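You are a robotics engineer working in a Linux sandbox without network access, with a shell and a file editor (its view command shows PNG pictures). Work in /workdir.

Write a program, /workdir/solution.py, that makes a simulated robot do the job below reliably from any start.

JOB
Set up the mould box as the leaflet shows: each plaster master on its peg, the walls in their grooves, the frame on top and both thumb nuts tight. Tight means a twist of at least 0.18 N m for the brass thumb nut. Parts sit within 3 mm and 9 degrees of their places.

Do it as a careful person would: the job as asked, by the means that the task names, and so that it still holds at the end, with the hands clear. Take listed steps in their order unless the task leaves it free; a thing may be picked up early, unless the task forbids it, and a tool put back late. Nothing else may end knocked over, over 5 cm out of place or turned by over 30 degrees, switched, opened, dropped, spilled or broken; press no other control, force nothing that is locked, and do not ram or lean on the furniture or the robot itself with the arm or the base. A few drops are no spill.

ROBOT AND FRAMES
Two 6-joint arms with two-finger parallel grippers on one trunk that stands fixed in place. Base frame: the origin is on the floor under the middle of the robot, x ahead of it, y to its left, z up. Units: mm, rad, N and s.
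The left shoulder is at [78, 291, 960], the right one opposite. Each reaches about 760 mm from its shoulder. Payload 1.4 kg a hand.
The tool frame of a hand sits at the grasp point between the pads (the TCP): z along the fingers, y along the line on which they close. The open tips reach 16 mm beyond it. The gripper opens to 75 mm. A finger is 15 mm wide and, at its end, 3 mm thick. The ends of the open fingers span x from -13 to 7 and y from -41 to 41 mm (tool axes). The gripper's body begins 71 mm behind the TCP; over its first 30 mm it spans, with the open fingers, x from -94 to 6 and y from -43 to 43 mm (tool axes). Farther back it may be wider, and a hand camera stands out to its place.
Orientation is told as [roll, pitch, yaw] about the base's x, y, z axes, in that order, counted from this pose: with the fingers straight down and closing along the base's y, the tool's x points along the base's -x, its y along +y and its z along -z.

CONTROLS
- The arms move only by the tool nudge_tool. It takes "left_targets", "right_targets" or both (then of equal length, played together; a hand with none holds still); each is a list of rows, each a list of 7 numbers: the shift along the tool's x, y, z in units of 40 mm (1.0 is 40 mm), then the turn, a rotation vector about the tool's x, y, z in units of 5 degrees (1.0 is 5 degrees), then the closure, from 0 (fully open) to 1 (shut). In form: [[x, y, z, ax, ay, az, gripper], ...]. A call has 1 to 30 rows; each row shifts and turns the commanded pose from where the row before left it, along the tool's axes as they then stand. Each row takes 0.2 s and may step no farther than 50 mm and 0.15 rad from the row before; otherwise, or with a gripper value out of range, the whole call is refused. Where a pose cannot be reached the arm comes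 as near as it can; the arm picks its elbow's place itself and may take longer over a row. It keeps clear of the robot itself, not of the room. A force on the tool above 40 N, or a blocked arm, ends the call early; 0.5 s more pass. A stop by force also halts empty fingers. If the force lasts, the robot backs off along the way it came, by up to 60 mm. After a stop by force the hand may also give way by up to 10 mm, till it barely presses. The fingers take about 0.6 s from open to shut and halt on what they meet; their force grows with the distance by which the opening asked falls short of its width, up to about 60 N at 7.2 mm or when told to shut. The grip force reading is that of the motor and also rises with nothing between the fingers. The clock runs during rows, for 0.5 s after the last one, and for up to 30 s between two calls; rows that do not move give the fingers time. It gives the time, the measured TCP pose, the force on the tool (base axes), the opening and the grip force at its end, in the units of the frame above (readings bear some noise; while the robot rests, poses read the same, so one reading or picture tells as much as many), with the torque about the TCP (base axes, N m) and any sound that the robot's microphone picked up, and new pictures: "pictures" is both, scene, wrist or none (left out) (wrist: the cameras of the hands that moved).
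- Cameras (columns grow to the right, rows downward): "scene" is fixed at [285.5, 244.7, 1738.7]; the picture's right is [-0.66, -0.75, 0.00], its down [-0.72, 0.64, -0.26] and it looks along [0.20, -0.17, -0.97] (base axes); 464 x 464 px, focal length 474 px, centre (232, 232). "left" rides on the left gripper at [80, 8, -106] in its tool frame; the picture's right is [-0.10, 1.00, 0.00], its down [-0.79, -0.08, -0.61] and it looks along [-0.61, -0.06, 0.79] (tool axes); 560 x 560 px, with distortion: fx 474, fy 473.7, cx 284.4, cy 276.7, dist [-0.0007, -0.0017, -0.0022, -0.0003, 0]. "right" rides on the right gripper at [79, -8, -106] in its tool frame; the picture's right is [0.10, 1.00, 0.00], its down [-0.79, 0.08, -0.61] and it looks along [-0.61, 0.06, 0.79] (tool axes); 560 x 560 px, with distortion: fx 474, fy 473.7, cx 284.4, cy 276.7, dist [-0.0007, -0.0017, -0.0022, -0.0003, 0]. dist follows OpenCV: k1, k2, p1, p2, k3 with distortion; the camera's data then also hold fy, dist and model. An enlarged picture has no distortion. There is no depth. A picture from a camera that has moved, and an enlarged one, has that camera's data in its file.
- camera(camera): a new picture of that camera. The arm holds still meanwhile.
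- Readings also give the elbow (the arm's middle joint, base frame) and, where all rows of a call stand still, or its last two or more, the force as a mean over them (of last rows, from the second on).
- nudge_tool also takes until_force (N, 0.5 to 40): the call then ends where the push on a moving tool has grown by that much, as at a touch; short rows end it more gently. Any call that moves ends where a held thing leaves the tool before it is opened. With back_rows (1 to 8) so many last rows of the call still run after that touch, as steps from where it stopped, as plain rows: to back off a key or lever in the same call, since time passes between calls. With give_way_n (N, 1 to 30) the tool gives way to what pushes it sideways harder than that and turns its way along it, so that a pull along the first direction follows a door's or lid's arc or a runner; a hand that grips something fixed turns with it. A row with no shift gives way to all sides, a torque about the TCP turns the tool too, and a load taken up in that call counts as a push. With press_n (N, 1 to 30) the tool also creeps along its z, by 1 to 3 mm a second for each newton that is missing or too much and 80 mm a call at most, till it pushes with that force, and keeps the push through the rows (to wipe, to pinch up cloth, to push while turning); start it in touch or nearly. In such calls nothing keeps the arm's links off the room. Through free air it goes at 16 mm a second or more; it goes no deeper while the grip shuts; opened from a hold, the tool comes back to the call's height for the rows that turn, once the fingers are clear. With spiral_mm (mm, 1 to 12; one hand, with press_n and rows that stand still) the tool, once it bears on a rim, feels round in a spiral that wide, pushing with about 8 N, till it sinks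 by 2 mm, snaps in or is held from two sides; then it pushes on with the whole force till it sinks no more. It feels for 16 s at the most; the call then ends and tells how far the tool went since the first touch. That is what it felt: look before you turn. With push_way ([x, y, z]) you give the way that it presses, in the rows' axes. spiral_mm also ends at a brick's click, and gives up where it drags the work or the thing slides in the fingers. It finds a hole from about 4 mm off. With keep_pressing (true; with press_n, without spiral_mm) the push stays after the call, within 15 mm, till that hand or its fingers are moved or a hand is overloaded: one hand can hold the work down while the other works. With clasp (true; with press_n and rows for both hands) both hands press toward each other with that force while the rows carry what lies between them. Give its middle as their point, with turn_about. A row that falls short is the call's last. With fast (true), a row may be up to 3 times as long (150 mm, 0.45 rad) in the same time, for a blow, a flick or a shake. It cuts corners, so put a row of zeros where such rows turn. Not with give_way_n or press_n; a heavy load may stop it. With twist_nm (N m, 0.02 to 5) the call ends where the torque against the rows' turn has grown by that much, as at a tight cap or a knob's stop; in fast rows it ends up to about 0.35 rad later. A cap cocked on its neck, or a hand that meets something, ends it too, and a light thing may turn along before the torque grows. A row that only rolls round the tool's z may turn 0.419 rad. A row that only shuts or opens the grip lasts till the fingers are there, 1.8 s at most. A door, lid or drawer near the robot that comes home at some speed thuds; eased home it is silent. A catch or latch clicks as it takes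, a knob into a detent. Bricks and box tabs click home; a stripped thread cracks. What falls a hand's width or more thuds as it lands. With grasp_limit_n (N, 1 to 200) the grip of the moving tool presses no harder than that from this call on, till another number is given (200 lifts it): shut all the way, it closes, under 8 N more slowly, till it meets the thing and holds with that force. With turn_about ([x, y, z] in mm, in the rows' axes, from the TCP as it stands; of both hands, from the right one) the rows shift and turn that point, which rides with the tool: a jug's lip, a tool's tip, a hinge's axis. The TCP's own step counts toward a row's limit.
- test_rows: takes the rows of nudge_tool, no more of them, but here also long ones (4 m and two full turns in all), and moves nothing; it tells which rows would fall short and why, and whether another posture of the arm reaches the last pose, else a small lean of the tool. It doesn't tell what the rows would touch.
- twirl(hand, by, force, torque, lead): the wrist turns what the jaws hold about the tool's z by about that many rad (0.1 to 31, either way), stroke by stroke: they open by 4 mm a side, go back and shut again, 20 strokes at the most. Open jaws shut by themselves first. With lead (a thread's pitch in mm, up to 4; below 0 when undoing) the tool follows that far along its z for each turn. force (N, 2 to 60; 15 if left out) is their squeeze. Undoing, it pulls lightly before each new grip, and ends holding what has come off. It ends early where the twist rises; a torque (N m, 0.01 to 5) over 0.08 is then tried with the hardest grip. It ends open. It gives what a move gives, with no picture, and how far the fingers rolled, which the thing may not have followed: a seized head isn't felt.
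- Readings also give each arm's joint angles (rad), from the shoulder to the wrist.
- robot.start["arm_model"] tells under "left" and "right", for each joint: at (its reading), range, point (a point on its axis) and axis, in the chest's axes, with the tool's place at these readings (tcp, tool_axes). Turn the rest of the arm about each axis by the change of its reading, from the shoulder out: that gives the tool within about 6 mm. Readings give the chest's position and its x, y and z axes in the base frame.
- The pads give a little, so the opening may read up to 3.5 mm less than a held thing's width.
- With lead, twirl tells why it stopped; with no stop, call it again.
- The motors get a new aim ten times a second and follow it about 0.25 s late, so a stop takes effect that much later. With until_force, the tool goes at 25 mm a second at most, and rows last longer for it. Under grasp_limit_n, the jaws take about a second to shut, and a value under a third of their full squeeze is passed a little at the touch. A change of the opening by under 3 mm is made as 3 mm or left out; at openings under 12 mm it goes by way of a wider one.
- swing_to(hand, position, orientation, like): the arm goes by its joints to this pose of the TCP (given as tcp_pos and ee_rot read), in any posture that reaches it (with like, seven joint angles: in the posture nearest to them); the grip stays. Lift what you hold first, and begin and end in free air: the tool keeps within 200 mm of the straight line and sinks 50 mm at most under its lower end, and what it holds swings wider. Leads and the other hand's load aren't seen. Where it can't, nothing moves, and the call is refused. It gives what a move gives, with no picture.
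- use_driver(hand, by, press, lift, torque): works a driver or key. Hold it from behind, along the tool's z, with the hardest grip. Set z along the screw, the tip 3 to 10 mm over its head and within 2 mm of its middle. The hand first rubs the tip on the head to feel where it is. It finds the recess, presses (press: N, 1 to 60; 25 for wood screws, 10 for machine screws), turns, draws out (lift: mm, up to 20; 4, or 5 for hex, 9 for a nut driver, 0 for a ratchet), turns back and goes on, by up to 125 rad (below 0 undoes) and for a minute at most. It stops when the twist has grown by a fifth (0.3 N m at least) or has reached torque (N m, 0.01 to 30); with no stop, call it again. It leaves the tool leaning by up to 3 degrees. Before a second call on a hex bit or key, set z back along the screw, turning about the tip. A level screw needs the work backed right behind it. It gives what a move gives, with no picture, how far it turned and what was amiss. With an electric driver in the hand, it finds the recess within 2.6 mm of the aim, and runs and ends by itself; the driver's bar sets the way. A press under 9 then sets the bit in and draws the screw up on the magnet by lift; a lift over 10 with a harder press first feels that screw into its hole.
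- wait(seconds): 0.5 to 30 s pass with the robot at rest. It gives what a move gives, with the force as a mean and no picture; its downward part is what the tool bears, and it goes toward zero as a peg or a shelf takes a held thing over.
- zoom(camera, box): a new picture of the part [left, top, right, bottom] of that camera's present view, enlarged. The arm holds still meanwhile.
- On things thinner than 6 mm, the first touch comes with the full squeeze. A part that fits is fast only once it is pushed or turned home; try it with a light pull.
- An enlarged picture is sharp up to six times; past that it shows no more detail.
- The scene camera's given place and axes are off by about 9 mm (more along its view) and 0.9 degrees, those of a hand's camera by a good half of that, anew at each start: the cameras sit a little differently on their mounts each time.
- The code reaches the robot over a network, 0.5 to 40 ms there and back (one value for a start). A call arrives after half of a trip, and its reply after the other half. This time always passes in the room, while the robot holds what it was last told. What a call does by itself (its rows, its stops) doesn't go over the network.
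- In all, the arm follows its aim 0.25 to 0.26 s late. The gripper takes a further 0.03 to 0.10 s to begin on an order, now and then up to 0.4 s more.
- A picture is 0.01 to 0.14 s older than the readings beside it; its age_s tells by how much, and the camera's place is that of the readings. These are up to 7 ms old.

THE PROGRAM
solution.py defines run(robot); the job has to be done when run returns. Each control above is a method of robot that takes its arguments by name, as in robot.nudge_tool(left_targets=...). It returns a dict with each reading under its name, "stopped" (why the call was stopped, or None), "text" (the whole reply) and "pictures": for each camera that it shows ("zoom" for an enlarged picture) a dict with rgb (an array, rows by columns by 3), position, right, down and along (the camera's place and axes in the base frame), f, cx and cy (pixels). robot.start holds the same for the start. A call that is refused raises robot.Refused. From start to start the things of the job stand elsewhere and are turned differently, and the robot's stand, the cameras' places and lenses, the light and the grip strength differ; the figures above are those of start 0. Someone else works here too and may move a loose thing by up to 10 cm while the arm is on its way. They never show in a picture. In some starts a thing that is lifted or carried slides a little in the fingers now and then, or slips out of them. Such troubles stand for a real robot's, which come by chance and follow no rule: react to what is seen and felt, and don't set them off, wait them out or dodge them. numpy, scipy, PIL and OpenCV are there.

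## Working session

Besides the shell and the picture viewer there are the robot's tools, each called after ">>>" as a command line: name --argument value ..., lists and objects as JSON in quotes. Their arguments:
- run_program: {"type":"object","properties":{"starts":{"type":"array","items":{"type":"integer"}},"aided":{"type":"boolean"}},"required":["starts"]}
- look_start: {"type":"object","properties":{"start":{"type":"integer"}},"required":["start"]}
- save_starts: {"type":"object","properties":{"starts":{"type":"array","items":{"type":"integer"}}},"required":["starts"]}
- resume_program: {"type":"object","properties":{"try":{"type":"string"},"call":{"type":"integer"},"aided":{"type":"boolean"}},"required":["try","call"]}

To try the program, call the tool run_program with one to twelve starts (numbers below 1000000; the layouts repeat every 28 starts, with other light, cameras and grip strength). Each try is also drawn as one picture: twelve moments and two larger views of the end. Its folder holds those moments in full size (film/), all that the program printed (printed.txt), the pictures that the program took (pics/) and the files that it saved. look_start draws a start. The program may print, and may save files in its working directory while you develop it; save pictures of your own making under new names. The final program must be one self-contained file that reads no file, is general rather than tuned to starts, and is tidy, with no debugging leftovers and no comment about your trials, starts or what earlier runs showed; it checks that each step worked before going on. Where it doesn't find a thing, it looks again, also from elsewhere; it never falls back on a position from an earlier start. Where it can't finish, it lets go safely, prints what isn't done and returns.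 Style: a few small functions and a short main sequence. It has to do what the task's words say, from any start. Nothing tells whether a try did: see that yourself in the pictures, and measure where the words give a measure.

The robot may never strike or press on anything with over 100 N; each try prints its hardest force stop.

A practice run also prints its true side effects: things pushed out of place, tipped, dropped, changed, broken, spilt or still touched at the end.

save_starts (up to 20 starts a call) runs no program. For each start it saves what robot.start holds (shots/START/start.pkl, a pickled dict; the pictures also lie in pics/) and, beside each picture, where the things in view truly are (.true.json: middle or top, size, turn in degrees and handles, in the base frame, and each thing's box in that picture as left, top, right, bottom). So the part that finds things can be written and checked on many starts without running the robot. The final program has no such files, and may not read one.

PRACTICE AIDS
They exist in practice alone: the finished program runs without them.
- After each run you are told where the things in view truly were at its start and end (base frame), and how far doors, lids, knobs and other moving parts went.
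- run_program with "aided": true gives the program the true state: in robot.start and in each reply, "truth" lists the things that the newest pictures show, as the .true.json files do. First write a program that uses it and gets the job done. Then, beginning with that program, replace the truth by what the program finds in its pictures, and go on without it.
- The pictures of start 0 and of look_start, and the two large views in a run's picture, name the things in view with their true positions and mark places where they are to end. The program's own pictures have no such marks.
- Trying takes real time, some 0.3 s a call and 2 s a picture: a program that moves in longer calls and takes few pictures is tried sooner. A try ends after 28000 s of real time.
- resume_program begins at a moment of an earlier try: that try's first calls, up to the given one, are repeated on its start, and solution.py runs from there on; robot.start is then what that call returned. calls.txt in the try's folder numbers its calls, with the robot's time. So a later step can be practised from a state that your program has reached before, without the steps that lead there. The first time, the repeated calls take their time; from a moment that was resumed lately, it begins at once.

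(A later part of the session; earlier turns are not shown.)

```bash
cd /workdir && wc -l src/* && cat src/a_base.py src/b_view.py src/c_shape.py
```

```text
  102 src/a_base.py
  182 src/b_view.py
  234 src/c_shape.py
  249 src/d_hand.py
   63 src/dbg.py
  126 src/e_find.py
  194 src/f_bench.py
  197 src/g_plan.py
  290 src/h_skills.py
  109 src/i_main.py
 1746 total
"""Sets up the mould box: masters on their pegs, walls, frame and thumb nuts.

All places are in the frame of the cutting mat, whose grid tells each wrist picture's true pose.
"""
import collections
import copy
import functools
import itertools

import cv2
import numpy as np
from numpy.linalg import inv
from scipy import fft
from scipy.optimize import linear_sum_assignment
from scipy.spatial import ConvexHull, cKDTree
from scipy.spatial.transform import Rotation

TABLE = 740.0
MAT = 740.3
PITCH = 12.7
UP = np.array([0.0, 0.0, 1.0])
DOWN = np.diag([-1.0, 1.0, -1.0])


class Trouble(Exception):
    """A step could not be done."""


class Lost(Trouble):
    """A thing is not where it was."""


def expect(holds, otherwise, kind=Trouble):
    if not holds:
        raise kind(otherwise)


def best(fits):
    return max(fits, key=lambda found: found[1])


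# ---------------------------------------------------------------- poses

def rot(vector):
    return cv2.Rodrigues(np.array(vector, float))[0]


def rotvec(R):
    return Rotation.from_matrix(R).as_rotvec()


def pose(p=(0, 0, 0), R=np.eye(3)):
    T = np.eye(4)
    T[:3, :3], T[:3, 3] = R, p
    return T


def flat(x, y, yaw=0.0, z=TABLE):
    """The pose of a thing that stands level, or an array of such poses."""
    x, y, c, s, z, o = np.broadcast_arrays(x, y, np.cos(yaw), np.sin(yaw), z, 0.0)
    return np.moveaxis([[c, -s, o, x], [s, c, o, y], [o, o, o + 1, z], [o, o, o, o + 1]], (0, 1), (-2, -1))


def downward(p, yaw, lean=0.0):
    """A tool pose; a lean above zero points the fingers away from the camera's side."""
    return pose(p, rot(UP * yaw) @ rot([0, -lean, 0]) @ DOWN)


def at(T, points):
    return np.asarray(points, float) @ T[:3, :3].T + T[:3, 3]


def raised(T, dz):
    return pose(UP * dz) @ T


def nudged(T, step):
    """T shifted and turned along its own axes."""
    return T @ pose(step[:3], rot(step[3:]))


def gap(A, B):
    """The shift and the turn from A to B, in the mat's axes."""
    return np.r_[B[:3, 3] - A[:3, 3], rotvec(B[:3, :3] @ A[:3, :3].T)]


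def yaw_of(T):
    return np.arctan2(-T[..., 0, 1], T[..., 1, 1])


def levelled(T, z):
    return flat(*T[:2, 3], yaw_of(T), z)


def wrap(x, period=2 * np.pi):
    return x - np.round(x / period) * period


def norm(v):
    return np.linalg.norm(v, axis=-1)


# ---------------------------------------------------------------- pictures

class View:
    """A picture, its lens and its camera's pose T."""

    def __init__(self, picture):
        self.rgb = picture["rgb"]
        self.f = picture["f"]
        self.K = np.array([[self.f, 0, picture["cx"] - 0.5],
                           [0, picture.get("fy", self.f), picture["cy"] - 0.5], [0, 0, 1]])
        self.dist = np.array(picture.get("dist", np.zeros(5)), float)
        axes = np.array([picture["right"], picture["down"], picture["along"]]).T
        self.T = pose(picture["position"], Rotation.from_matrix(axes).as_matrix())
        blurred = cv2.GaussianBlur(self.rgb.astype("f4"), (0, 0), 0.7)
        self.smooth = cv2.morphologyEx(blurred, cv2.MORPH_OPEN, cv2.getStructuringElement(cv2.MORPH_ELLIPSE, (5, 5)))
        self.hand, self.lines = [], np.zeros((0, 3))

    def hide_hand(self, mount, width):
        """Notes what the fingers and their rail hide."""
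        solids = [at(inv(mount), s) for s in [CORNERS * [70, 120, 20] + [-42, 0, -87], *finger_solids(width, 1)]]
        self.hand = [hull_planes(solid) for solid in solids]
        self.clear = np.pad(np.ones((548, 548), "f4"), 6)
        for solid in solids:
            cv2.fillConvexPoly(self.clear, cv2.convexHull(self.pixels(solid).astype("i4")), 0)
        self.clear = cv2.erode(self.clear, np.ones((9, 9)))

    def shows(self, points, solids=()):
        local = at(inv(self.T), points)
        shown = (abs(self.pixels(local) - 279.5) < 273).all(1) & (local[:, 2] > 20)
        shown[shown] = ~hidden(np.zeros(3), local[shown], self.hand) & ~hidden(self.T[:3, 3], points[shown], solids)
        return shown

    def rays(self, pixels):
        p = cv2.undistortPoints(np.asarray(pixels, float).reshape(-1, 1, 2), self.K, self.dist)
        return np.c_[p.reshape(-1, 2), np.ones(len(p))]

    def pixels(self, points):
        """Where points, given in the camera's axes, show."""
        depth = np.maximum(points[..., 2], 5.0)
        x, y = points[..., 0] / depth, points[..., 1] / depth
        k1, k2, p1, p2, _ = self.dist
        r = np.minimum(x * x + y * y, 2)
        k = 1 + k1 * r + k2 * r * r
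        bent = np.stack([x * k + 2 * p1 * x * y + p2 * (r + 2 * x * x),
                         y * k + p1 * (r + 2 * y * y) + 2 * p2 * x * y], -1)
        return bent * np.diag(self.K)[:2] + self.K[:2, 2]

    def project(self, points):
        return self.pixels(at(inv(self.T), points))

    def ground(self, pixels, z=TABLE):
        d = self.rays(pixels) @ self.T[:3, :3].T
        return self.T[:3, 3] + d * ((z - self.T[2, 3]) / np.minimum(d[:, 2:], -1e-3))

    def sample(self, image, pixels):
        p = np.asarray(pixels, np.float32)
        grid = p.reshape(len(p), -1, 2)
        found = cv2.remap(image, grid, None, cv2.INTER_LINEAR, borderMode=cv2.BORDER_REPLICATE)
        return found.reshape(p.shape[:-1] + image.shape[2:])


def line_bits(rgb):
    """Short straight pieces of the mat's lines: middle, direction, strength and length."""
    g = cv2.GaussianBlur(np.log(rgb.astype("f4").mean(2) + 12), (0, 0), 1.3)
    gy, gx = np.gradient(g)
    gxy, gxx = np.gradient(gx)
    gyy = np.gradient(gy, axis=0)
    half = np.hypot((gxx - gyy) / 2, gxy)
    across, along = (gxx + gyy) / 2 - half, (gxx + gyy) / 2 + half
    angle = 0.5 * np.arctan2(-2 * gxy, gyy - gxx)
    nx, ny = np.cos(angle), np.sin(angle)
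    t = -(gx * nx + gy * ny) / np.minimum(across, -1e-6)
    colour = cv2.GaussianBlur(rgb.astype("f4"), (0, 0), 2)
    ridge = (across < -0.004) & (abs(along) < -0.25 * across) & (np.maximum(abs(t * nx), abs(t * ny)) < 0.55)
    ridge &= np.ptp(colour, axis=2) < 0.35 * colour.max(2) + 4
    ridge[:4] = ridge[-4:] = ridge[:, :4] = ridge[:, -4:] = False
    label = cv2.connectedComponents(ridge.astype("u1"))[1]
    v, u = np.nonzero(label)
    bit = np.unique(label[v, u] * 1000 + u // 24 * 30 + v // 24, return_inverse=True)[1]
    count = np.bincount(bit)

    def mean(values):
        return np.bincount(bit, values) / count

    x, y = u + (t * nx)[v, u], v + (t * ny)[v, u]
    dx, dy = x - mean(x)[bit], y - mean(y)[bit]
    xx, yy, xy = mean(dx * dx), mean(dy * dy), mean(dx * dy)
    slope = 0.5 * np.arctan2(2 * xy, xx - yy)
    keep = (count >= 4) & ((xx + yy) / 2 - np.hypot((xx - yy) / 2, xy) < 0.15)
    return (np.c_[mean(x), mean(y)][keep], np.c_[np.cos(slope), np.sin(slope)][keep],
            mean(-across[v, u])[keep], count[keep])


class Grid:
    """The mat's lines as one picture shows them, and the camera pose R, C that lays them on the grid."""

    def __init__(self, view):
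        self.f, self.R, self.C = view.f, view.T[:3, :3].copy(), view.T[:3, 3].copy()
        pixels, tangent, strength, count = line_bits(view.rgb)
        rays = view.rays(pixels)
        normal = np.cross(rays, view.rays(pixels + tangent) - rays) @ self.R.T
        d = rays @ self.R.T
        coarse = (self.C[2] - MAT) * norm(d) / np.maximum(d[:, 2] ** 2, 1e-6) / self.f
        weight = np.minimum(strength / 0.02, 1) * np.minimum(count / 12, 1) * (d[:, 2] < -0.15) * (coarse < 2)
        angle = np.arctan2(normal[:, 1], normal[:, 0])
        turn = np.angle((weight * np.exp(4j * angle)).sum()) / 4
        self.R = rot(-UP * turn) @ self.R
        keep = (weight > 0) & (np.cos(4 * (angle - turn)) > 0.6)
        self.family = (np.cos(2 * (angle - turn)) < 0).astype(int)[keep]
        self.rays, self.weight, self.strength = rays[keep], weight[keep], strength[keep]

    def places(self):
        """Each bit's coordinate across its line, its derivatives by the pose, and its scatter."""
        d, height = self.rays @ self.R.T, self.C[2] - MAT
        slope = d[np.arange(len(d)), self.family] / -d[:, 2]
        by_shift = np.eye(3)[self.family]
        by_shift[:, 2] = slope
        by_ray = by_shift * (height / -d[:, 2:])
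        scatter = np.hypot(norm((by_ray @ self.R)[:, :2]) / self.f / 2, 0.3)
        return self.C[self.family] + height * slope, np.c_[by_shift, np.cross(d, by_ray)], scatter

    def improve(self, miss, J, weight, scale, damping):
        w = weight / (1 + (miss / scale) ** 2) ** 2
        H = (J.T * w) @ J
        step = -np.linalg.solve(H + np.diag([1e-2] * 3 + [damping] * 3), (J.T * w) @ miss)
        self.C, self.R = self.C + step[:3], rot(step[3:]) @ self.R
        return H

    def fit_spacing(self):
        """Tilt and height from the spacing of ever more distant pairs of bits."""
        d = self.rays @ self.R.T
        tree = cKDTree(np.c_[d[:, :2] * (self.C[2] - MAT) / -d[:, 2:], self.family * 1e4])
        for radius in (20, 40, 80, 160):
            pairs = tree.query_pairs(radius, output_type="ndarray")
            a, b = np.random.default_rng(0).permutation(pairs)[:4000].T
            for scale in (5, 3, 2, 1.5):
                x, J, scatter = self.places()
                s = np.hypot(scatter[a], scatter[b])
                self.improve(wrap(x[a] - x[b], PITCH) / s, (J[a] - J[b]) / s[:, None],
                             self.weight[a] * self.weight[b], scale, 1e3)

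    def fit_lines(self):
        """The whole pose; returns its information matrix and which bits lie on lines."""
        x, J, scatter = self.places()
        phase = self.weight / scatter ** 2 * np.exp(2j * np.pi * x / PITCH)
        for k in (0, 1):
            self.C[k] -= np.angle(phase[self.family == k].sum()) / (2 * np.pi) * PITCH
        for scale in (4, 3, 2.5, 2, 2):
            x, J, scatter = self.places()
            miss = wrap(x, PITCH) / scatter
            H = self.improve(miss, J / scatter[:, None], self.weight, scale, 1e-2)
        return H, abs(miss) < 2

    def count_lines(self, good, guess):
        """Every fourth line is bold: that and the guessed place tell which line is which."""
        line = np.round(self.places()[0] / PITCH) % 4
        for k in (0, 1):
            sets = [self.strength[good & (self.family == k) & (line == j)] for j in range(4)]
            bold = np.array([np.minimum(s, 0.08).mean() if len(s) > 3 else np.nan for s in sets])
            clear = not np.isnan(bold).any() and bold.max() > 1.2 * np.sort(bold)[-2]
            if clear:
                self.C[k] -= np.argmax(bold) * PITCH
            self.C[k] = guess[k] + wrap(self.C[k] - guess[k], PITCH * (4 if clear else 1))


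def mat_pose(view):
    """The camera's true pose near view.T and its information matrix, or None if too little grid shows."""
    grid = Grid(view)
    if np.bincount(grid.family, minlength=2).min() < 12:
        return None
    grid.fit_spacing()
    H, good = grid.fit_lines()
    grid.count_lines(good, view.T[:3, 3])
    view.grid = (int(good.sum()), round(float(grid.weight[good].sum() / grid.weight.sum()), 2))  #dbg
    if good.sum() < 40 or grid.weight[good].sum() < 0.5 * grid.weight.sum():
        return None
    d = grid.rays @ grid.R.T
    places = grid.C[:2] + d[:, :2] * (grid.C[2] - MAT) / -d[:, 2:]
    view.lines = np.c_[places, grid.family][good & (grid.weight > 0.15)]
    return pose(grid.C, grid.R), H


# ---------------------------------------------------------------- shapes

GREY = np.array([[1, 1, 1]]) / 3
PLASTER = np.array([[1, 1, 1], [6, 0, -6], [-0.4, -0.4, -0.4]]) / 3
BLUE = np.array([[0, 0, 1], [-1, 0, 1]])
BRASS = np.array([[0.5, 0.5, 0], [0.7, 0.5, -1.2]])
WOOD = np.array([[1, 0, -1]])
METAL = np.array([[1, 1, 1], [-0.5, -0.5, -0.5]]) / 3
CORNERS = np.array(list(itertools.product((-1, 1), repeat=3)))


def oblong(a, b):
    return [(-a, -b), (a, -b), (a, b), (-a, b)]


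def ring(radius, count, x=0.0):
    turn = (np.arange(count) + 0.5) * 2 * np.pi / count
    return np.c_[x + radius * np.cos(turn), radius * np.sin(turn)]


def mirrored(half):
    """An outline from its half at x > 0."""
    return [*half, *[(-x, y) for x, y in half[::-1]]]


def block(a, b, low, high, x=0.0, y=0.0):
    """A box as its middle and its half sizes."""
    return np.array([[x, y, (low + high) / 2], [a, b, (high - low) / 2]])


def segment(a, b, out, first, second):
    """Points along an edge, each with its direction, its outward side and its two faces' normals."""
    a, b = np.array(a, float), np.array(b, float)
    length = norm(b - a)
    count = int(np.clip(length / 1.5, 1, 12 + length / 5))
    share = 0.5 + (np.arange(count) - (count - 1) / 2) / count * max(1 - 1.5 / length, 0)
    return [np.array([a + s * (b - a), (b - a) / length, out, first, second]) for s in share]


def prism(outline, high, low=None):
    """The edges of an upright prism with an anticlockwise outline; without low, of its top alone."""
    corner = np.c_[outline, np.zeros(len(outline))]
    after = np.roll(corner, -1, 0)
    side = np.cross(after - corner, UP) / norm(after - corner)[:, None]
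    edges = [e for a, b, n in zip(corner, after, side) for e in segment(a + UP * high, b + UP * high, n, UP, n)]
    for a, b, n, before in zip(corner, after, side, np.roll(side, 1, 0)) if low is not None else ():
        edges += segment(a + UP * low, b + UP * low, -UP, -UP, n)
        edges += segment(a + UP * low, a + UP * high, n + before, before, n)
    return edges


def flanks(outline, high):
    """The edges of a prism other than those of its top."""
    return prism(outline, high, 0)[len(prism(outline, high)):]


def skin(box, step=5.0):
    """Points on the top and the sides of a box."""
    axes = [np.linspace(-1, 1, int(2 * half / step) + 2) for half in box[1]]
    points = np.stack(np.meshgrid(*axes), -1).reshape(-1, 3)
    return box[0] + box[1] * points[(abs(points[:, :2]).max(1) == 1) | (points[:, 2] == 1)]


class Shape:
    """Edges that show in pictures, the colours that tell them, and boxes that stand for the bulk.

    Plain edges show from all sides, rim edges only where they bound the shape's outline.
    """

    def __init__(self, plain, rim, boxes, colours, period, rough=0.0):
        self.edges, self.rim = np.array(plain + rim), np.arange(len(plain + rim)) >= len(plain)
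        self.boxes, self.colours, self.period, self.rough = np.array(boxes), colours, period, rough
        corners = (self.boxes[:, None, 0] + self.boxes[:, None, 1] * CORNERS).reshape(-1, 3)
        self.size, self.skin = corners.max(0), np.concatenate([skin(box) for box in self.boxes])


def plaster(outlines, boxes, period):
    """The masters' edges are rounded, so their outline lies a little inside their boxes."""
    return Shape([], sum((prism(o, high - 0.5, low + 0.5) for o, low, high in outlines), []), boxes, PLASTER, period, 0.4)


GROOVE_FLOOR, PLATE_TOP, PEG_TOP, WALL_TOP, FRAME_TOP, STUD_TOP = 8.0, 14.0, 20.0, 52.0, 58.0, 72.0
STUD_X, REST_TOP, SLOT_FLOOR, SLOTS = 81.0, 14.0, 5.0, (63, 21, -21, -63)
GROOVE = mirrored([(68.5, -42.5), (68.5, -35.5), (62.5, -35.5), (62.5, 35.5), (68.5, 35.5), (68.5, 42.5)])
NOTCHED = mirrored([(55.5, -3), (55.5, -0.5), (62.5, -0.5), (62.5, -3), (68, -3), (68, 3)])
PLATE = Shape(prism(oblong(98, 62), 14) + prism(GROOVE[::-1], 14) + prism(oblong(55.5, 35.5), 14), [],
              [block(98, 62, 0, 14), block(3, 3, 14, 72, -81), block(3, 3, 14, 72, 81)], GREY, 2 * np.pi)
LONG_WALL = Shape(prism(NOTCHED, 44), flanks(oblong(68, 3), 44), [block(68, 3, 0, 44)], BLUE, 2 * np.pi)
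SHORT_WALL = Shape(prism(oblong(38, 3), 44), flanks(oblong(38, 3), 44), [block(38, 3, 0, 44)], BLUE, np.pi)
FRAME = Shape(prism(mirrored([(68, -46), (68, -15), (92, -15), (92, 15), (68, 15), (68, 46)]), 6)
              + prism(oblong(53, 33)[::-1], 6) + prism(ring(3.75, 8, 81)[::-1], 6) + prism(ring(3.75, 8, -81)[::-1], 6), [],
              [block(68, 6.5, 0, 6, 0, 39.5 * s) for s in (1, -1)] + [block(7.5, 46, 0, 6, 60.5 * s) for s in (1, -1)]
              + [block(12, 15, 0, 6, 80 * s) for s in (1, -1)], METAL, np.pi)
NUT = Shape(prism(ring(13.5, 12), 15) + prism(ring(3.3, 8)[::-1], 15), [], [block(12, 12, 0, 15)], BRASS, np.pi / 6)
HOLDER = Shape(prism(oblong(50, 85), 19), [], [block(50, 85, 0, 19)], WOOD, np.pi)
REST = Shape(prism(oblong(66, 6), 5), [], [block(6, 50, 0, 14, 60 * s) for s in (1, -1)] + [block(66, 6, 0, 5)], WOOD, np.pi)
WALL_BLOCK = plaster([(oblong(18.6, 6.1), 0, 19)], [block(19, 6.5, 0, 19)], np.pi)
DOUBLE_STEP = plaster([(oblong(12.1, 12.1), 0, 12), (np.add(oblong(12.1, 5.85), (0, 6.25)), 11, 22)],
                      [block(12.5, 12.5, 0, 12), block(12.5, 6.25, 12, 22, 0, 6.25)], 2 * np.pi)
COLUMN = Shape([], prism(ring(10.7, 48), 24, 0), [block(9, 9, 0, 24)], PLASTER, np.pi / 6, 0.3)
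FLOOR = plaster([(oblong(12.1, 12.1), 0, 12)], [block(12.5, 12.5, 0, 12)], np.pi / 2)
SMALL_SHAPES = (WALL_BLOCK, DOUBLE_STEP, COLUMN, FLOOR, NUT)
KINDS = [("plate", PLATE), ("holder", HOLDER), ("rest", REST), ("frame", FRAME), *[("long wall", LONG_WALL)] * 2,
         *[("short wall", SHORT_WALL)] * 2, ("wall block", WALL_BLOCK), ("double step", DOUBLE_STEP), ("column", COLUMN),
         ("floor square", FLOOR), *[("thumb nut", NUT)] * 2]

FINGER_Z = np.array([16, 15, 10, 0, -10, -20, -30, -40, -57, -71])
FINGER_BACK = np.array([-5, -6, -10.9, -19.2, -25.4, -31.8, -36.7, -48, -75, -94])
FINGER_THICK = np.array([2.6, 2.8, 3.6, 5.45, 7.1, 11.1, 15.4, 19.5, 27, 30])


def finger_outline(width):
    """The edges of the fingers as the hand's camera sees them."""
    edges = []
    for s in (1, -1):
        inner = np.c_[FINGER_BACK, np.zeros(10), FINGER_Z][5::-1]
        outer = np.c_[np.full(10, 6), FINGER_THICK, FINGER_Z][:8]
        line = (np.r_[inner, [[6, 0, 16]], outer] + [0, width / 2, 0]) * [1, s, 1]
        outs = [(0, -s, 0)] * 6 + [(1, 0, 1)] + [(0, s, 0)] * 7
        for a, b, out in zip(line, line[1:], outs):
            edges += segment(a, b, out, -UP, -UP)
    return Shape(edges, [], [block(0, 0, 0, 0)], -GREY, 0)


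def finger_solids(width, margin=0.0):
    """The corners of convex pieces that make up the fingers, in tool axes."""
    levels = np.c_[FINGER_Z + margin, FINGER_BACK - margin, FINGER_THICK + margin]
    return [np.array([(x, s * (width / 2 + y), z) for z, back, thick in levels[part]
                      for x in (6 + margin, back) for y in (-0.6 * margin, thick)])
            for s in (1, -1) for part in (slice(0, 5), slice(4, 10))]


def hull_planes(corners):
    return np.unique(ConvexHull(corners).equations.round(4), axis=0)


def box_planes(T, box):
    normals = np.r_[T[:3, :3].T, -T[:3, :3].T]
    return np.c_[normals, -normals @ at(T, box[0]) - np.tile(box[1], 2)]


def hidden(eye, points, solids, beyond=1.0):
    """Which points lie behind a solid, given by its planes."""
    found = np.zeros(len(points), bool)
    for planes in solids:
        rate, room = (points - eye) @ planes[:, :3].T, -(planes[:, :3] @ eye + planes[:, 3])
        t = room / np.where(abs(rate) < 1e-9, 1e-9, rate)
        found |= np.where(rate < 0, t, 0).max(1) < np.where(rate >= 0, t, beyond).min(1).clip(None, beyond)
    return found


# ---------------------------------------------------------------- laying shapes on pictures

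def visible_edges(shape, T, view, solids):
    """Which edge points of a shape show in a view."""
    eye, P = at(inv(T), view.T[:3, 3]), shape.edges[:, 0]
    facing = np.einsum("nfk,nk->nf", shape.edges[:, 3:], eye - P) > 0
    shown = facing.any(1) & ~(shape.rim & facing.all(1))
    own = [box_planes(np.eye(4), box - [[0], [1.7]]) for box in shape.boxes]
    shown[shown & shape.rim] = ~hidden(eye, P[shown & shape.rim], own, 9)
    shown[shown] = view.shows(at(T, P[shown]), solids)
    return shown


def edge_misses(shape, T, view, shown, reach):
    """For edge points: their places, how their pixels move, the way (px) to the likeliest edge, its contrast."""
    P, along, out = at(T, shape.edges[shown, 0]), *(shape.edges[shown, k] @ T[:3, :3].T for k in (1, 2))
    u = view.project(P)
    tangent = view.project(P + along) - u
    tangent /= norm(tangent)[:, None] + 1e-9
    normal = tangent[:, ::-1] * [1, -1]
    moves = np.stack([((view.project(P + e * 0.1) - u) * normal).sum(1) * 10 for e in np.eye(3)], 1)
    sign = np.where((moves * out).sum(1) < 0, -1, 1)[:, None]
    normal, moves = normal * sign, moves * sign
    span = max(reach * np.median(norm(moves)), 2.0)
    step = max(0.5, span / 16)
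    offsets = np.arange(-int(span / step) - 5, int(span / step) + 6) * step
    line = u[:, None] + offsets[:, None] * normal[:, None]
    profile = sum(view.sample(view.smooth, line + k * tangent[:, None]) for k in (-1.5, 0, 1.5)) / 3
    level = profile.mean(2)
    tones = profile @ shape.colours.T
    drop = (tones[:, :-4] + tones[:, 1:-3] - tones[:, 3:-1] - tones[:, 4:]).max(2) / 2
    offsets, floor = offsets[3:-3], np.minimum(level[:, 1:-5], level[:, 5:-1])
    before, middle, after = drop[:, :-2], drop[:, 1:-1], drop[:, 2:]
    contrast = np.maximum(middle, 0) / (np.maximum(middle, 0) + 0.15 * floor + 5)
    merit = contrast ** 2 * (middle >= before) * (middle >= after) * np.exp(-0.7 * (offsets / span) ** 2)
    best = np.arange(len(P)), merit.argmax(1)
    bend = np.minimum(before + after - 2 * middle, -1e-6)[best]
    miss = offsets[best[1]] + step * np.clip((before - after)[best] / (2 * bend), -1, 1)
    return P, moves, miss, contrast[best] * (merit[best] > 0), np.hypot(0.7, (0.1 + shape.rough) * norm(moves))


def fit(shape, T, views, spread, reach=4.0, solids=(), about=None, riders=()):
    """The pose near T that lays a shape on the views' edges, and which share of its edges is found there.

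    The spread tells how far it may shift along and turn about the axes of the pose about.
    Riders (shape, place on it, solids that may hide it) move with it and count too.
    """
    about = T if about is None else about
    spread, held, change = np.array(spread, float), inv(about) @ T, np.zeros(6)
    reaches = [r for r in reach * 0.6 ** np.arange(8) if r > 1.2] + [1.2, 1.0]
    for k, r in enumerate(reaches):
        if k in (0, len(reaches) - 2):
            sights = [(s, place, v, visible_edges(s, T @ place, v, hiding))
                      for s, place, hiding in [(shape, np.eye(4), solids), *riders] for v in views]
        found = [edge_misses(s, T @ place, v, shown, r) for s, place, v, shown in sights if shown.sum() > 3]
        if sum(len(f[0]) for f in found) < 12:
            return T, 0.0
        P, moves, miss, contrast, noise = map(np.concatenate, zip(*found))
        pivot = nudged(about, change)
        push = moves @ pivot[:3, :3]
        J = np.c_[push, np.cross(at(inv(pivot), P), push)] * spread
        step = np.zeros(6)
        for wide in (0.6, 0.35, 0.25):
            outlying = (miss - J @ step) / np.maximum(noise, wide * r * norm(moves))
            weight = 0.3 * (contrast / noise / (1 + outlying ** 2)) ** 2
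            step = np.linalg.solve((J.T * weight) @ J + np.eye(6), (J.T * weight) @ miss - change / np.maximum(spread, 1e-9))
        change = change + step * spread
        T = nudged(about, change) @ held
    agrees = np.exp(-0.5 * ((miss - J @ step) / (1.3 * noise)) ** 2)
    return T, float((agrees * np.minimum(contrast / 0.6, 1)).sum() / max(len(P), 28))


def true_mount(views, mount):
    """The camera's true place on the hand, from the open fingers' outline in the mean of several views."""
    mean = copy.copy(views[0])
    mean.smooth = (np.mean([np.log(v.smooth + 10) for v in views], axis=0) - 3) * 110
    mean.T, mean.hand, shape = mount, [], finger_outline(JAW)
    shifts = [mount[:3, :3] @ (x, y, 0) for x in (-6, 0, 6) for y in (-6, 0, 6)]
    fits = [fit(shape, pose(s), [mean], [5, 5, 5, 0.006, 0.006, 0.006], 6, about=mount) for s in shifts]
    T, score = best(fits)
    return inv(T) @ mount, score
```

```bash
cd /workdir && cat src/d_hand.py src/e_find.py
```

```text
# ---------------------------------------------------------------- arms

UPPER_ARM, FOREARM, ELBOW_BEND, WRIST = 264.0, 252.26, 0.24, 74.0
TOOL_OFFSET = np.array([44.0, 0.0, 166.3])
LOWEST = np.array([-2.5, -1.45, 0.1, -1.50, 0.3, -2.02])
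HIGHEST = np.array([2.9, 2.0, 2.95, 1.50, 2.85, 2.02])
STICTION = np.array([0.008, 0.027, 0.011, 0.013, 0.013, 0.013])
SAG = np.array([0.0, 0.004, 0.0, 0.0, 0.0, 0.0])
LOOSENESS = np.r_[0.003, 0.004, 0.004, 0.008, 0.006, 0.006]
JAW, NEAREST_WRIST = 75.0, 243.0


def forward(q, side):
    """The tool's pose for joint angles q, and its Jacobian; side is 1 for the left arm, -1 for the right."""
    heading, pitch = -side * q[0], q[1] + q[2] + q[3]
    out = np.array([np.cos(heading), np.sin(heading), 0])
    links = [(UPPER_ARM, q[1]), (FOREARM, q[1] + q[2] - ELBOW_BEND), (WRIST, pitch)]
    points = np.cumsum([[60, 300 * side, 960], 20 * out]
                       + [length * (out * np.sin(a) + UP * np.cos(a)) for length, a in links], axis=0)
    last = rot(UP * heading) @ rot([0, pitch - np.pi, 0])
    R = last @ rot([side * (q[4] - np.pi / 2), 0, 0]) @ rot(UP * side * q[5]) @ DOWN
    p = points[4] + R @ TOOL_OFFSET
    axes = np.array([-side * UP, last[:, 1], last[:, 1], last[:, 1], side * last[:, 0], -side * R[:, 2]])
    return pose(p, R), np.c_[np.cross(axes, p - points[[0, 1, 2, 3, 4, 4]]), axes].T


def inverse(T, side):
    """Joint angles for tool poses, and how far (mm) the arm is from being stretched out."""
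    R = T[..., :3, :3]
    x, y, z = np.moveaxis(T[..., :3, 3] - R @ TOOL_OFFSET - [60, 300 * side, 960], -1, 0)
    heading = np.arctan2(y, x)
    R = flat(0, 0, -heading)[..., :3, :3] @ R
    pitch, swing = np.arctan2(R[..., 0, 2], R[..., 2, 2]) % (2 * np.pi), np.arcsin(np.clip(R[..., 1, 2], -1, 1))
    r, z = np.hypot(x, y) - 20 - WRIST * np.sin(pitch), z - WRIST * np.cos(pitch)
    span = np.hypot(r, z)
    elbow = np.arccos(np.clip((span ** 2 - UPPER_ARM ** 2 - FOREARM ** 2) / (2 * UPPER_ARM * FOREARM), -1, 0.99))
    shoulder = np.arctan2(r, z) - np.arctan2(FOREARM * np.sin(elbow), UPPER_ARM + FOREARM * np.cos(elbow))
    q = [-side * heading, shoulder, elbow + ELBOW_BEND, pitch - shoulder - elbow - ELBOW_BEND,
         np.pi / 2 + side * swing, side * np.arctan2(-R[..., 1, 0], R[..., 1, 1])]
    return np.stack(q, -1), UPPER_ARM + FOREARM - span


class Arm:
    """One arm: where its tool truly is, and moves that allow for the friction of its joints."""

    def __init__(self, robot, name):
        self.robot, self.name, self.side = robot, name, 1 if name == "left" else -1
        self.closure, self.lead, self.kick = 0.0, 0.8 * STICTION, STICTION.copy()
        self.read(robot.start)
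        self.mount = inv(self.told) @ View(robot.start["pictures"][name]).T
        self.error = np.zeros(15)
        self.doubt = np.diag(np.r_[0.012, 0.012, 0.012, 0.04, 0.03, 0.05, 20, 20, 3, [4] * 3, [0.008] * 3] ** 2)
        self.seen_at = self.q
        self.aim = self.told

    def read(self, reply):
        def get(key):
            return np.array(reply[f"{self.name}_{key}"], float)

        self.told = pose(get("tcp_pos"), Rotation.from_euler("xyz", get("ee_rot")).as_matrix() @ DOWN)
        self.width, self.push = float(get("width")), np.r_[get("force"), get("torque")]
        q = np.delete(get("joint angles"), 2)
        T, J = forward(q, self.side)
        trust = np.array([10, 10, 10, 2e3, 2e3, 2e3])
        J = J * trust[:, None]
        self.q = q + np.linalg.solve(J.T @ J + np.eye(6) * 1600 ** 2, J.T @ (gap(T, self.told) * trust))

    # The error holds six joint offsets, a shift of the arm's foot and a pose error of the tool.

    def true_pose(self, q, error=None):
        e = self.error if error is None else error
        return nudged(pose(e[6:9]) @ forward(q + e[:6], self.side)[0], e[9:])

    def joints(self, T):
        e = self.error
        q, spare = inverse(pose(-e[6:9]) @ T @ inv(nudged(np.eye(4), e[9:])), self.side)
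        return q - e[:6], spare

    @property
    def tool(self):
        return self.true_pose(self.q)

    T = tool

    def slack(self, T):
        """How easily the arm takes poses: below zero they are out of reach."""
        q, spare = self.joints(T)
        return np.min([spare - 1.3, 200 * np.minimum(q - LOWEST, HIGHEST - q).min(-1), 2 * self.off_trunk(T)], axis=0)

    def off_trunk(self, T):
        return T[..., 0, :] @ np.r_[-TOOL_OFFSET, 1] - self.error[6] - NEAREST_WRIST

    def correct(self, J, miss, noise):
        """A Kalman step on the error."""
        gain = self.doubt @ J.T @ inv(J @ self.doubt @ J.T + noise)
        self.error = self.error + gain @ miss
        self.doubt = self.doubt - gain @ J @ self.doubt

    def calibrate(self, views):
        """Finds where the camera truly sits from the open fingers in these views."""
        mount, score = true_mount(views, self.mount)
        note(self.name, "mount", (inv(self.mount) @ mount)[:3, 3], score)  #dbg
        self.error[9:] = gap(np.eye(4), nudged(np.eye(4), self.error[9:]) @ self.mount @ inv(mount))
        self.mount = mount
        self.correct(np.eye(15)[9:], -self.error[9:], np.diag(np.r_[[1.0] * 3, [0.006] * 3] ** 2))
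        for view in views:
            view.hide_hand(mount, JAW)

    def learn(self, camera, information):
        """Corrects the error by a true pose of the camera."""
        moved = np.minimum(abs(self.q - self.seen_at) / 0.03 + 0.3, 1) + abs(self.q - self.seen_at)
        self.doubt[:6, :6] += np.diag((LOOSENESS * moved) ** 2)
        self.seen_at = self.q
        for_now = self.tool @ self.mount
        J = np.array([gap(for_now, self.true_pose(self.q, self.error + 1e-4 * e) @ self.mount) * 1e4
                      for e in np.eye(15)]).T
        self.correct(J, gap(for_now, camera), 0.2 * inv(information + 1e-6 * np.eye(6)))

    def look(self):
        """A picture from the hand's camera, placed by the mat's grid."""
        return self.place_view(View(self.robot.camera(camera=self.name)["pictures"][self.name]))

    def place_view(self, view):
        view.T = self.tool @ self.mount
        found = mat_pose(view)
        before = view.T  #dbg
        if found:
            self.learn(*found)
        view.T = self.tool @ self.mount
        view.hide_hand(self.mount, self.width)
        keep_view(self, view, before, found)  #dbg
        return view

    def zoom(self, view, box):
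        """An enlarged part of a view that was just taken."""
        close = View(self.robot.zoom(camera=self.name, box=[int(b) for b in box])["pictures"]["zoom"])
        close.T = view.T
        keep_view(self, close, view.T, None)  #dbg
        return close

    def swing(self, q):
        """Goes to joint angles q by an absolute command, so that the aim is known afterwards."""
        self.aim = forward(q, self.side)[0]
        angles = Rotation.from_matrix(self.aim[:3, :3] @ DOWN).as_euler("xyz")
        self.read(self.robot.swing_to(hand=self.name, position=self.aim[:3, 3].tolist(), orientation=angles.tolist()))

    def rows(self, aims):
        rows = []
        for q in aims:
            T = forward(q - SAG, self.side)[0]
            whole = gap(self.aim, T)
            parts = int(max(norm(whole[:3]) / 49, norm(whole[3:]) / 0.148)) + 1
            for _ in range(parts):
                R = self.aim[:3, :3]
                step = np.r_[R.T @ whole[:3], R.T @ whole[3:]] / parts
                rows.append([*(step[:3] / 40).tolist(), *(np.degrees(step[3:]) / 5).tolist(), self.closure])
                self.aim = nudged(self.aim, step)
        return rows

    def play(self, aims, **options):
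        """Commands these joint angles one after the other."""
        rows = self.rows(aims)
        for k in range(0, len(rows), 30):
            reply = self.robot.nudge_tool(**{f"{self.name}_targets": rows[k:k + 30]}, **options)
            self.read(reply)
            if reply["stopped"] or "out of reach" in reply["text"]:
                note("STOP")  #dbg
                self.swing(self.q - SAG)
                expect(not reply["stopped"], f"the {self.name} hand lost its load or met something", Lost)
                return False
        return True

    def follow(self, path, free=True):
        """Follows joint angles with each joint led by its friction, which a move in free air helps to tell."""
        path = np.array([self.q, *path])
        way = np.clip(np.diff(path, axis=0) / 0.003, -1, 1)
        led, last = path[1:] + way * self.lead, path[-1] - path[-2]
        done = self.play([*led[:-1], *(led[-1] - s * last for s in (0.4, 0.1, 0)), path[-1]])
        if done and free:
            over = (self.q - path[-1]) * way[-1] * (abs(last) > 0.006)
            self.lead = np.clip(self.lead - 0.3 * over, 0.3 * STICTION, 1.8 * STICTION)
            _MOVES.append((self.name, path[-1], last, self.q - path[-1], self.lead))  #dbg
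        return done

    def towards(self, T):
        """The joint angles that come nearest to a pose."""
        return np.clip(self.joints(pose((max(-self.off_trunk(T), 0), 0, 0)) @ T)[0], LOWEST, HIGHEST)

    def line(self, T, start=None, step=25.0):
        """Joint angles along the straight way to a pose."""
        start = self.tool if start is None else start
        whole = gap(start, T)
        count = int(max(norm(whole[:3]) / step, norm(whole[3:]) / 0.1)) + 1
        return [self.towards(pose(start[:3, 3] + s * whole[:3], rot(s * whole[3:]) @ start[:3, :3]))
                for s in np.arange(1, count + 1) / count]

    def arc(self, T, start, fine=1):
        """Joint angles along a sweep to a pose, with the height changing evenly."""
        first, last = self.towards(start), self.towards(T)
        count = int(fine * max(norm(gap(start, T)[:3]) / 38, abs(last - first).max() / 0.125)) + 1
        path = []
        for s in np.r_[np.arange(1, count) / count, 1 - 0.25 / count, 1]:
            between = self.true_pose(first + s * (last - first))
            between[2, 3] = start[2, 3] + s * (T[2, 3] - start[2, 3])
            path.append(self.towards(between))
        return path

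    def go(self, T, step=20.0, free=True):
        done = self.follow(self.line(T, step=step), free)
        note(" go", gap(self.tool, T)[:3], ((self.q - self.joints(T)[0]) * 1e3).astype(int))  #dbg
        return done

    def settle(self, T, point=(0, 0, 0), within=(0.4, 1.5, 0.015), tries=5):
        """Pulses the joints till a point of the tool is where pose T has it: sideways, in height, in turn."""
        limits = np.array([within[0], within[0], within[1], within[2], within[2], within[2]])
        for _ in range(tries):
            here = self.tool @ pose(point)
            miss = gap(here, T @ pose(point)) / limits
            if max(norm(miss[:2]), abs(miss[2:]).max()) < 1:
                return True
            J = np.array([gap(here, self.true_pose(self.q + 1e-4 * e) @ pose(point)) * 1e4 for e in np.eye(6)]).T
            J /= limits[:, None]
            free = np.ones(6, bool)
            for least in ([0, 0.005, 0, 0, 0, 0], [0.002, 0.005, 0.006, 0, 0, 0], [0.002, 0.005, 0.006, 0.001, 0.001, 0.002], 0):
                change = np.zeros(6)
                change[free] = np.linalg.solve(J[:, free].T @ J[:, free] + 1e3 * np.eye(free.sum()), J[:, free].T @ miss)
                free &= abs(change) >= least
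            goal = self.q + change
            led = goal + np.sign(change) * self.kick
            self.play([led, led, goal])
            self.kick = np.clip(self.kick - 0.3 * np.sign(change) * (self.q - goal), 0.5 * STICTION, 1.8 * STICTION)
            note(" pulse", (miss * limits)[:3], (change * 1e3).astype(int), ((self.q - goal) * 1e3).astype(int))  #dbg
        return False

    def stir(self, T, size):
        """Presses toward a pose while the wrist feels round in a spiral."""
        q = self.towards(T)
        q += np.sign(q - self.towards(raised(T, 10))) * self.lead * [0, 1, 1, 0, 0, 0]
        angle = np.arange(1, 25) * np.pi / 4
        spiral = np.c_[np.zeros((24, 3)), 0.7 * np.cos(angle), np.sin(angle), 0.5 * np.sin(1.5 * angle)]
        self.play([*(q + size * np.minimum(0.4 + angle / 20, 1)[:, None] * spiral), q])

    def grip(self, width, **options):
        self.closure = float(np.clip(1 - width / JAW, 0, 1))
        reply = self.robot.nudge_tool(**{f"{self.name}_targets": [[0] * 6 + [self.closure]]}, **options)
        self.read(reply)
        if width < 70: note(" grip", width, "->", self.width, reply[f"{self.name}_grasp_force"])  #dbg


# ---------------------------------------------------------------- finding things

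CELL = 2.0
MAP_X, MAP_Y = np.arange(120, 900, CELL), np.arange(-460, 640, CELL)
MAP = np.stack(np.meshgrid(MAP_X, MAP_Y, indexing="ij"), -1)
ON_TABLE = (20, 20, 0, 0, 0, 0.3)


def slopes(views, shape, z):
    """A map of which way the shape's colour falls off at height z, as complex numbers."""
    points = np.dstack([MAP, np.full(MAP.shape[:2], z)])
    total, weights = 0, 0.02
    for view in views:
        tone = (view.smooth @ shape.colours[-1 if shape.colours is BLUE else 0]).astype("f4")
        pixels = view.project(points)
        level, tone = (cv2.GaussianBlur(view.sample(i, pixels), (0, 0), 0.7) for i in (view.smooth.mean(2), tone))
        gx, gy = np.gradient(tone)
        weight = view.sample(view.clear, pixels) * np.minimum(400 / norm(points - view.T[:3, 3]), 1.2) ** 4
        total = total - weight * (gx + 1j * gy) / (np.hypot(gx, gy) + 0.06 * level + 2)
        weights = weights + weight
    return total / weights


def matches(field, places, outs, turns):
    """For each cell, how well an outline fits the slopes at its best turn, and that turn."""
    spectrum = fft.fft2(field.astype("c8"))
    best, turned = np.full(field.shape, -1.0), np.zeros(field.shape)
    for turn in turns:
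        spots = places * np.exp(1j * turn) / CELL
        kernel = np.zeros(field.shape, "c8")
        np.add.at(kernel, (np.round(spots.real).astype(int), np.round(spots.imag).astype(int)), outs * np.exp(1j * turn))
        score = fft.ifft2(spectrum * fft.fft2(kernel).conj()).real / len(places)
        turned[score > best] = turn
        best = np.maximum(best, score)
    return best, turned


def peaks(score, count, apart):
    score, found = score.copy(), []
    for _ in range(count):
        found.append(np.unravel_index(score.argmax(), score.shape))
        score[norm(MAP - MAP[found[-1]]) < apart] = -1
    return found


def covered(things, margin):
    """The cells near the things' footprints."""
    mask = np.zeros(MAP.shape[:2], bool)
    for shape, T in things:
        mask |= (abs((MAP - T[:2, 3]) @ T[:2, :2]) < shape.size[:2] + margin).all(2)
    return mask


def find_mat(views):
    """The lowest and the highest x and y at which the mat's lines cross."""
    lines = np.concatenate([view.lines for view in views])
    cells = MAP[::3, ::3].reshape(-1, 2)
    crossed = np.min([cKDTree(lines[lines[:, 2] == k, :2]).query_ball_point(cells, 16, return_length=True)
                      for k in (0, 1)], axis=0)
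    label = cv2.connectedComponents((crossed >= 3).reshape(MAP[::3, ::3].shape[:2]).astype("u1"))[1].ravel()
    mat = cells[label == np.bincount(label)[1:].argmax() + 1]
    return np.percentile(mat, [0.5, 99.5], axis=0)


def find_flat(shape, views, foot, allowed, count=1):
    """Poses of things with a flat top whose foot is at a given height."""
    top = shape.edges[~shape.rim]
    turns = np.arange(0, np.pi, 2.5 / shape.size[:2].max())
    score, turned = matches(slopes(views, shape, foot + top[0, 0, 2]), top[:, 0] @ [1, 1j, 0], top[:, 2] @ [1, 1j, 0], turns)
    fits = [fit(shape, flat(*MAP[p], turned[p], foot), views, ON_TABLE) for p in peaks(score * allowed, count + 2, 25)]
    return sorted(fits, key=lambda f: -f[1])[:count]


def find_leaflet(views):
    """The pose of the leaflet's lower edge; its x points into the leaflet."""
    places = 1j * np.arange(-210, 210, 3.0)
    score, turned = matches(slopes(views, PLATE, TABLE + 3), places, -np.ones(len(places)), np.arange(-0.5, 0.5, 0.012))
    p = peaks(score * (MAP[..., 0] > 500) * (MAP[..., 0] < 890), 1, 0)[0]
    return flat(*MAP[p], turned[p])


def best_turn(shape, T, views, turns, reach=4.0, solids=()):
    return best(fit(shape, T @ flat(0, 0, turn, 0), views, ON_TABLE, reach, solids) for turn in turns)


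def nearest_views(views, T, count=3):
    seeing = [v for v in views if v.shows(at(T, CORNERS * [12, 12, 8] + [0, 0, 10])).all()]
    return sorted(seeing, key=lambda v: norm(v.T[:3, 3] - T[:3, 3]))[:count]


def tints(views, T):
    """Which shares of a small thing's face look yellow and blue."""
    points = at(T, np.r_[np.c_[ring(9, 12), np.full(12, 15)], np.c_[ring(13, 12), np.full(12, 8)]])
    red, _, blue = np.concatenate([v.sample(v.smooth, v.project(points)) for v in views] + [np.zeros((1, 3))]).T
    return np.mean(blue < 0.6 * red - 4), np.mean(red < 0.6 * blue - 4)


def find_small(shapes, views, allowed, solids=()):
    """Poses and scores for small things of the given shapes that stand on the table."""
    circle = np.concatenate([ring(r, 40) @ [1, 1j] for r in (9, 11, 13, 15)])
    oval = np.concatenate([np.array(prism(oblong(12 + r, r), 0))[:, (0, 2)] @ [1, 1j, 0] for r in (6, 8, 10)])
    grey, yellow = (slopes(views, shape, TABLE + 11) for shape in (FLOOR, NUT))
    scores = [matches(field, circle, circle / abs(circle), [0])[0] for field in (grey, yellow)]
    scores.append(matches(grey, *oval.T, np.arange(0, np.pi, 0.2))[0])
    score = cv2.GaussianBlur(np.max(scores, axis=0), (0, 0), 1.5) * allowed
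    table = []
    for T in (flat(*MAP[p]) for p in peaks(score, len(shapes) + 4, 26)):
        near = nearest_views(views, T)
        yellow, blue = tints(near, T)
        fits = {s: best_turn(s, T, near, np.arange(0, s.period - 0.01, np.pi / 6), 6, solids) for s in set(shapes)}
        table.append([(fits[s][0], fits[s][1] * (1 - blue) * (1 if (yellow > 0.15) == (s is NUT) else 0.7)) for s in shapes])
    rows, columns = linear_sum_assignment([[-f[1] for f in row] for row in table])
    found = [table[rows[k]][columns[k]][0] for k in np.argsort(columns)]
    return [best_turn(s, T, nearest_views(views, T), np.arange(0, s.period - 0.01, np.pi / 4), 3, solids) for s, T in zip(shapes, found)]


def front_ahead(T, views):
    """The plate's pose, turned so that its white lettering is at -y."""
    strip = np.stack(np.meshgrid(np.arange(-22, 22), np.arange(-57, -47), [PLATE_TOP]), -1).reshape(-1, 3)
    turns, busy = [T, T @ flat(0, 0, np.pi, 0)], []
    for points in (at(U, strip) for U in turns):
        greys = [v.sample(v.rgb, v.project(points)).mean(-1) for v in views if v.shows(points).all()]
        busy.append(np.median([g.std() / g.mean() for g in greys] or [0.06]))
    return turns[int(np.argmax(busy))]
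```

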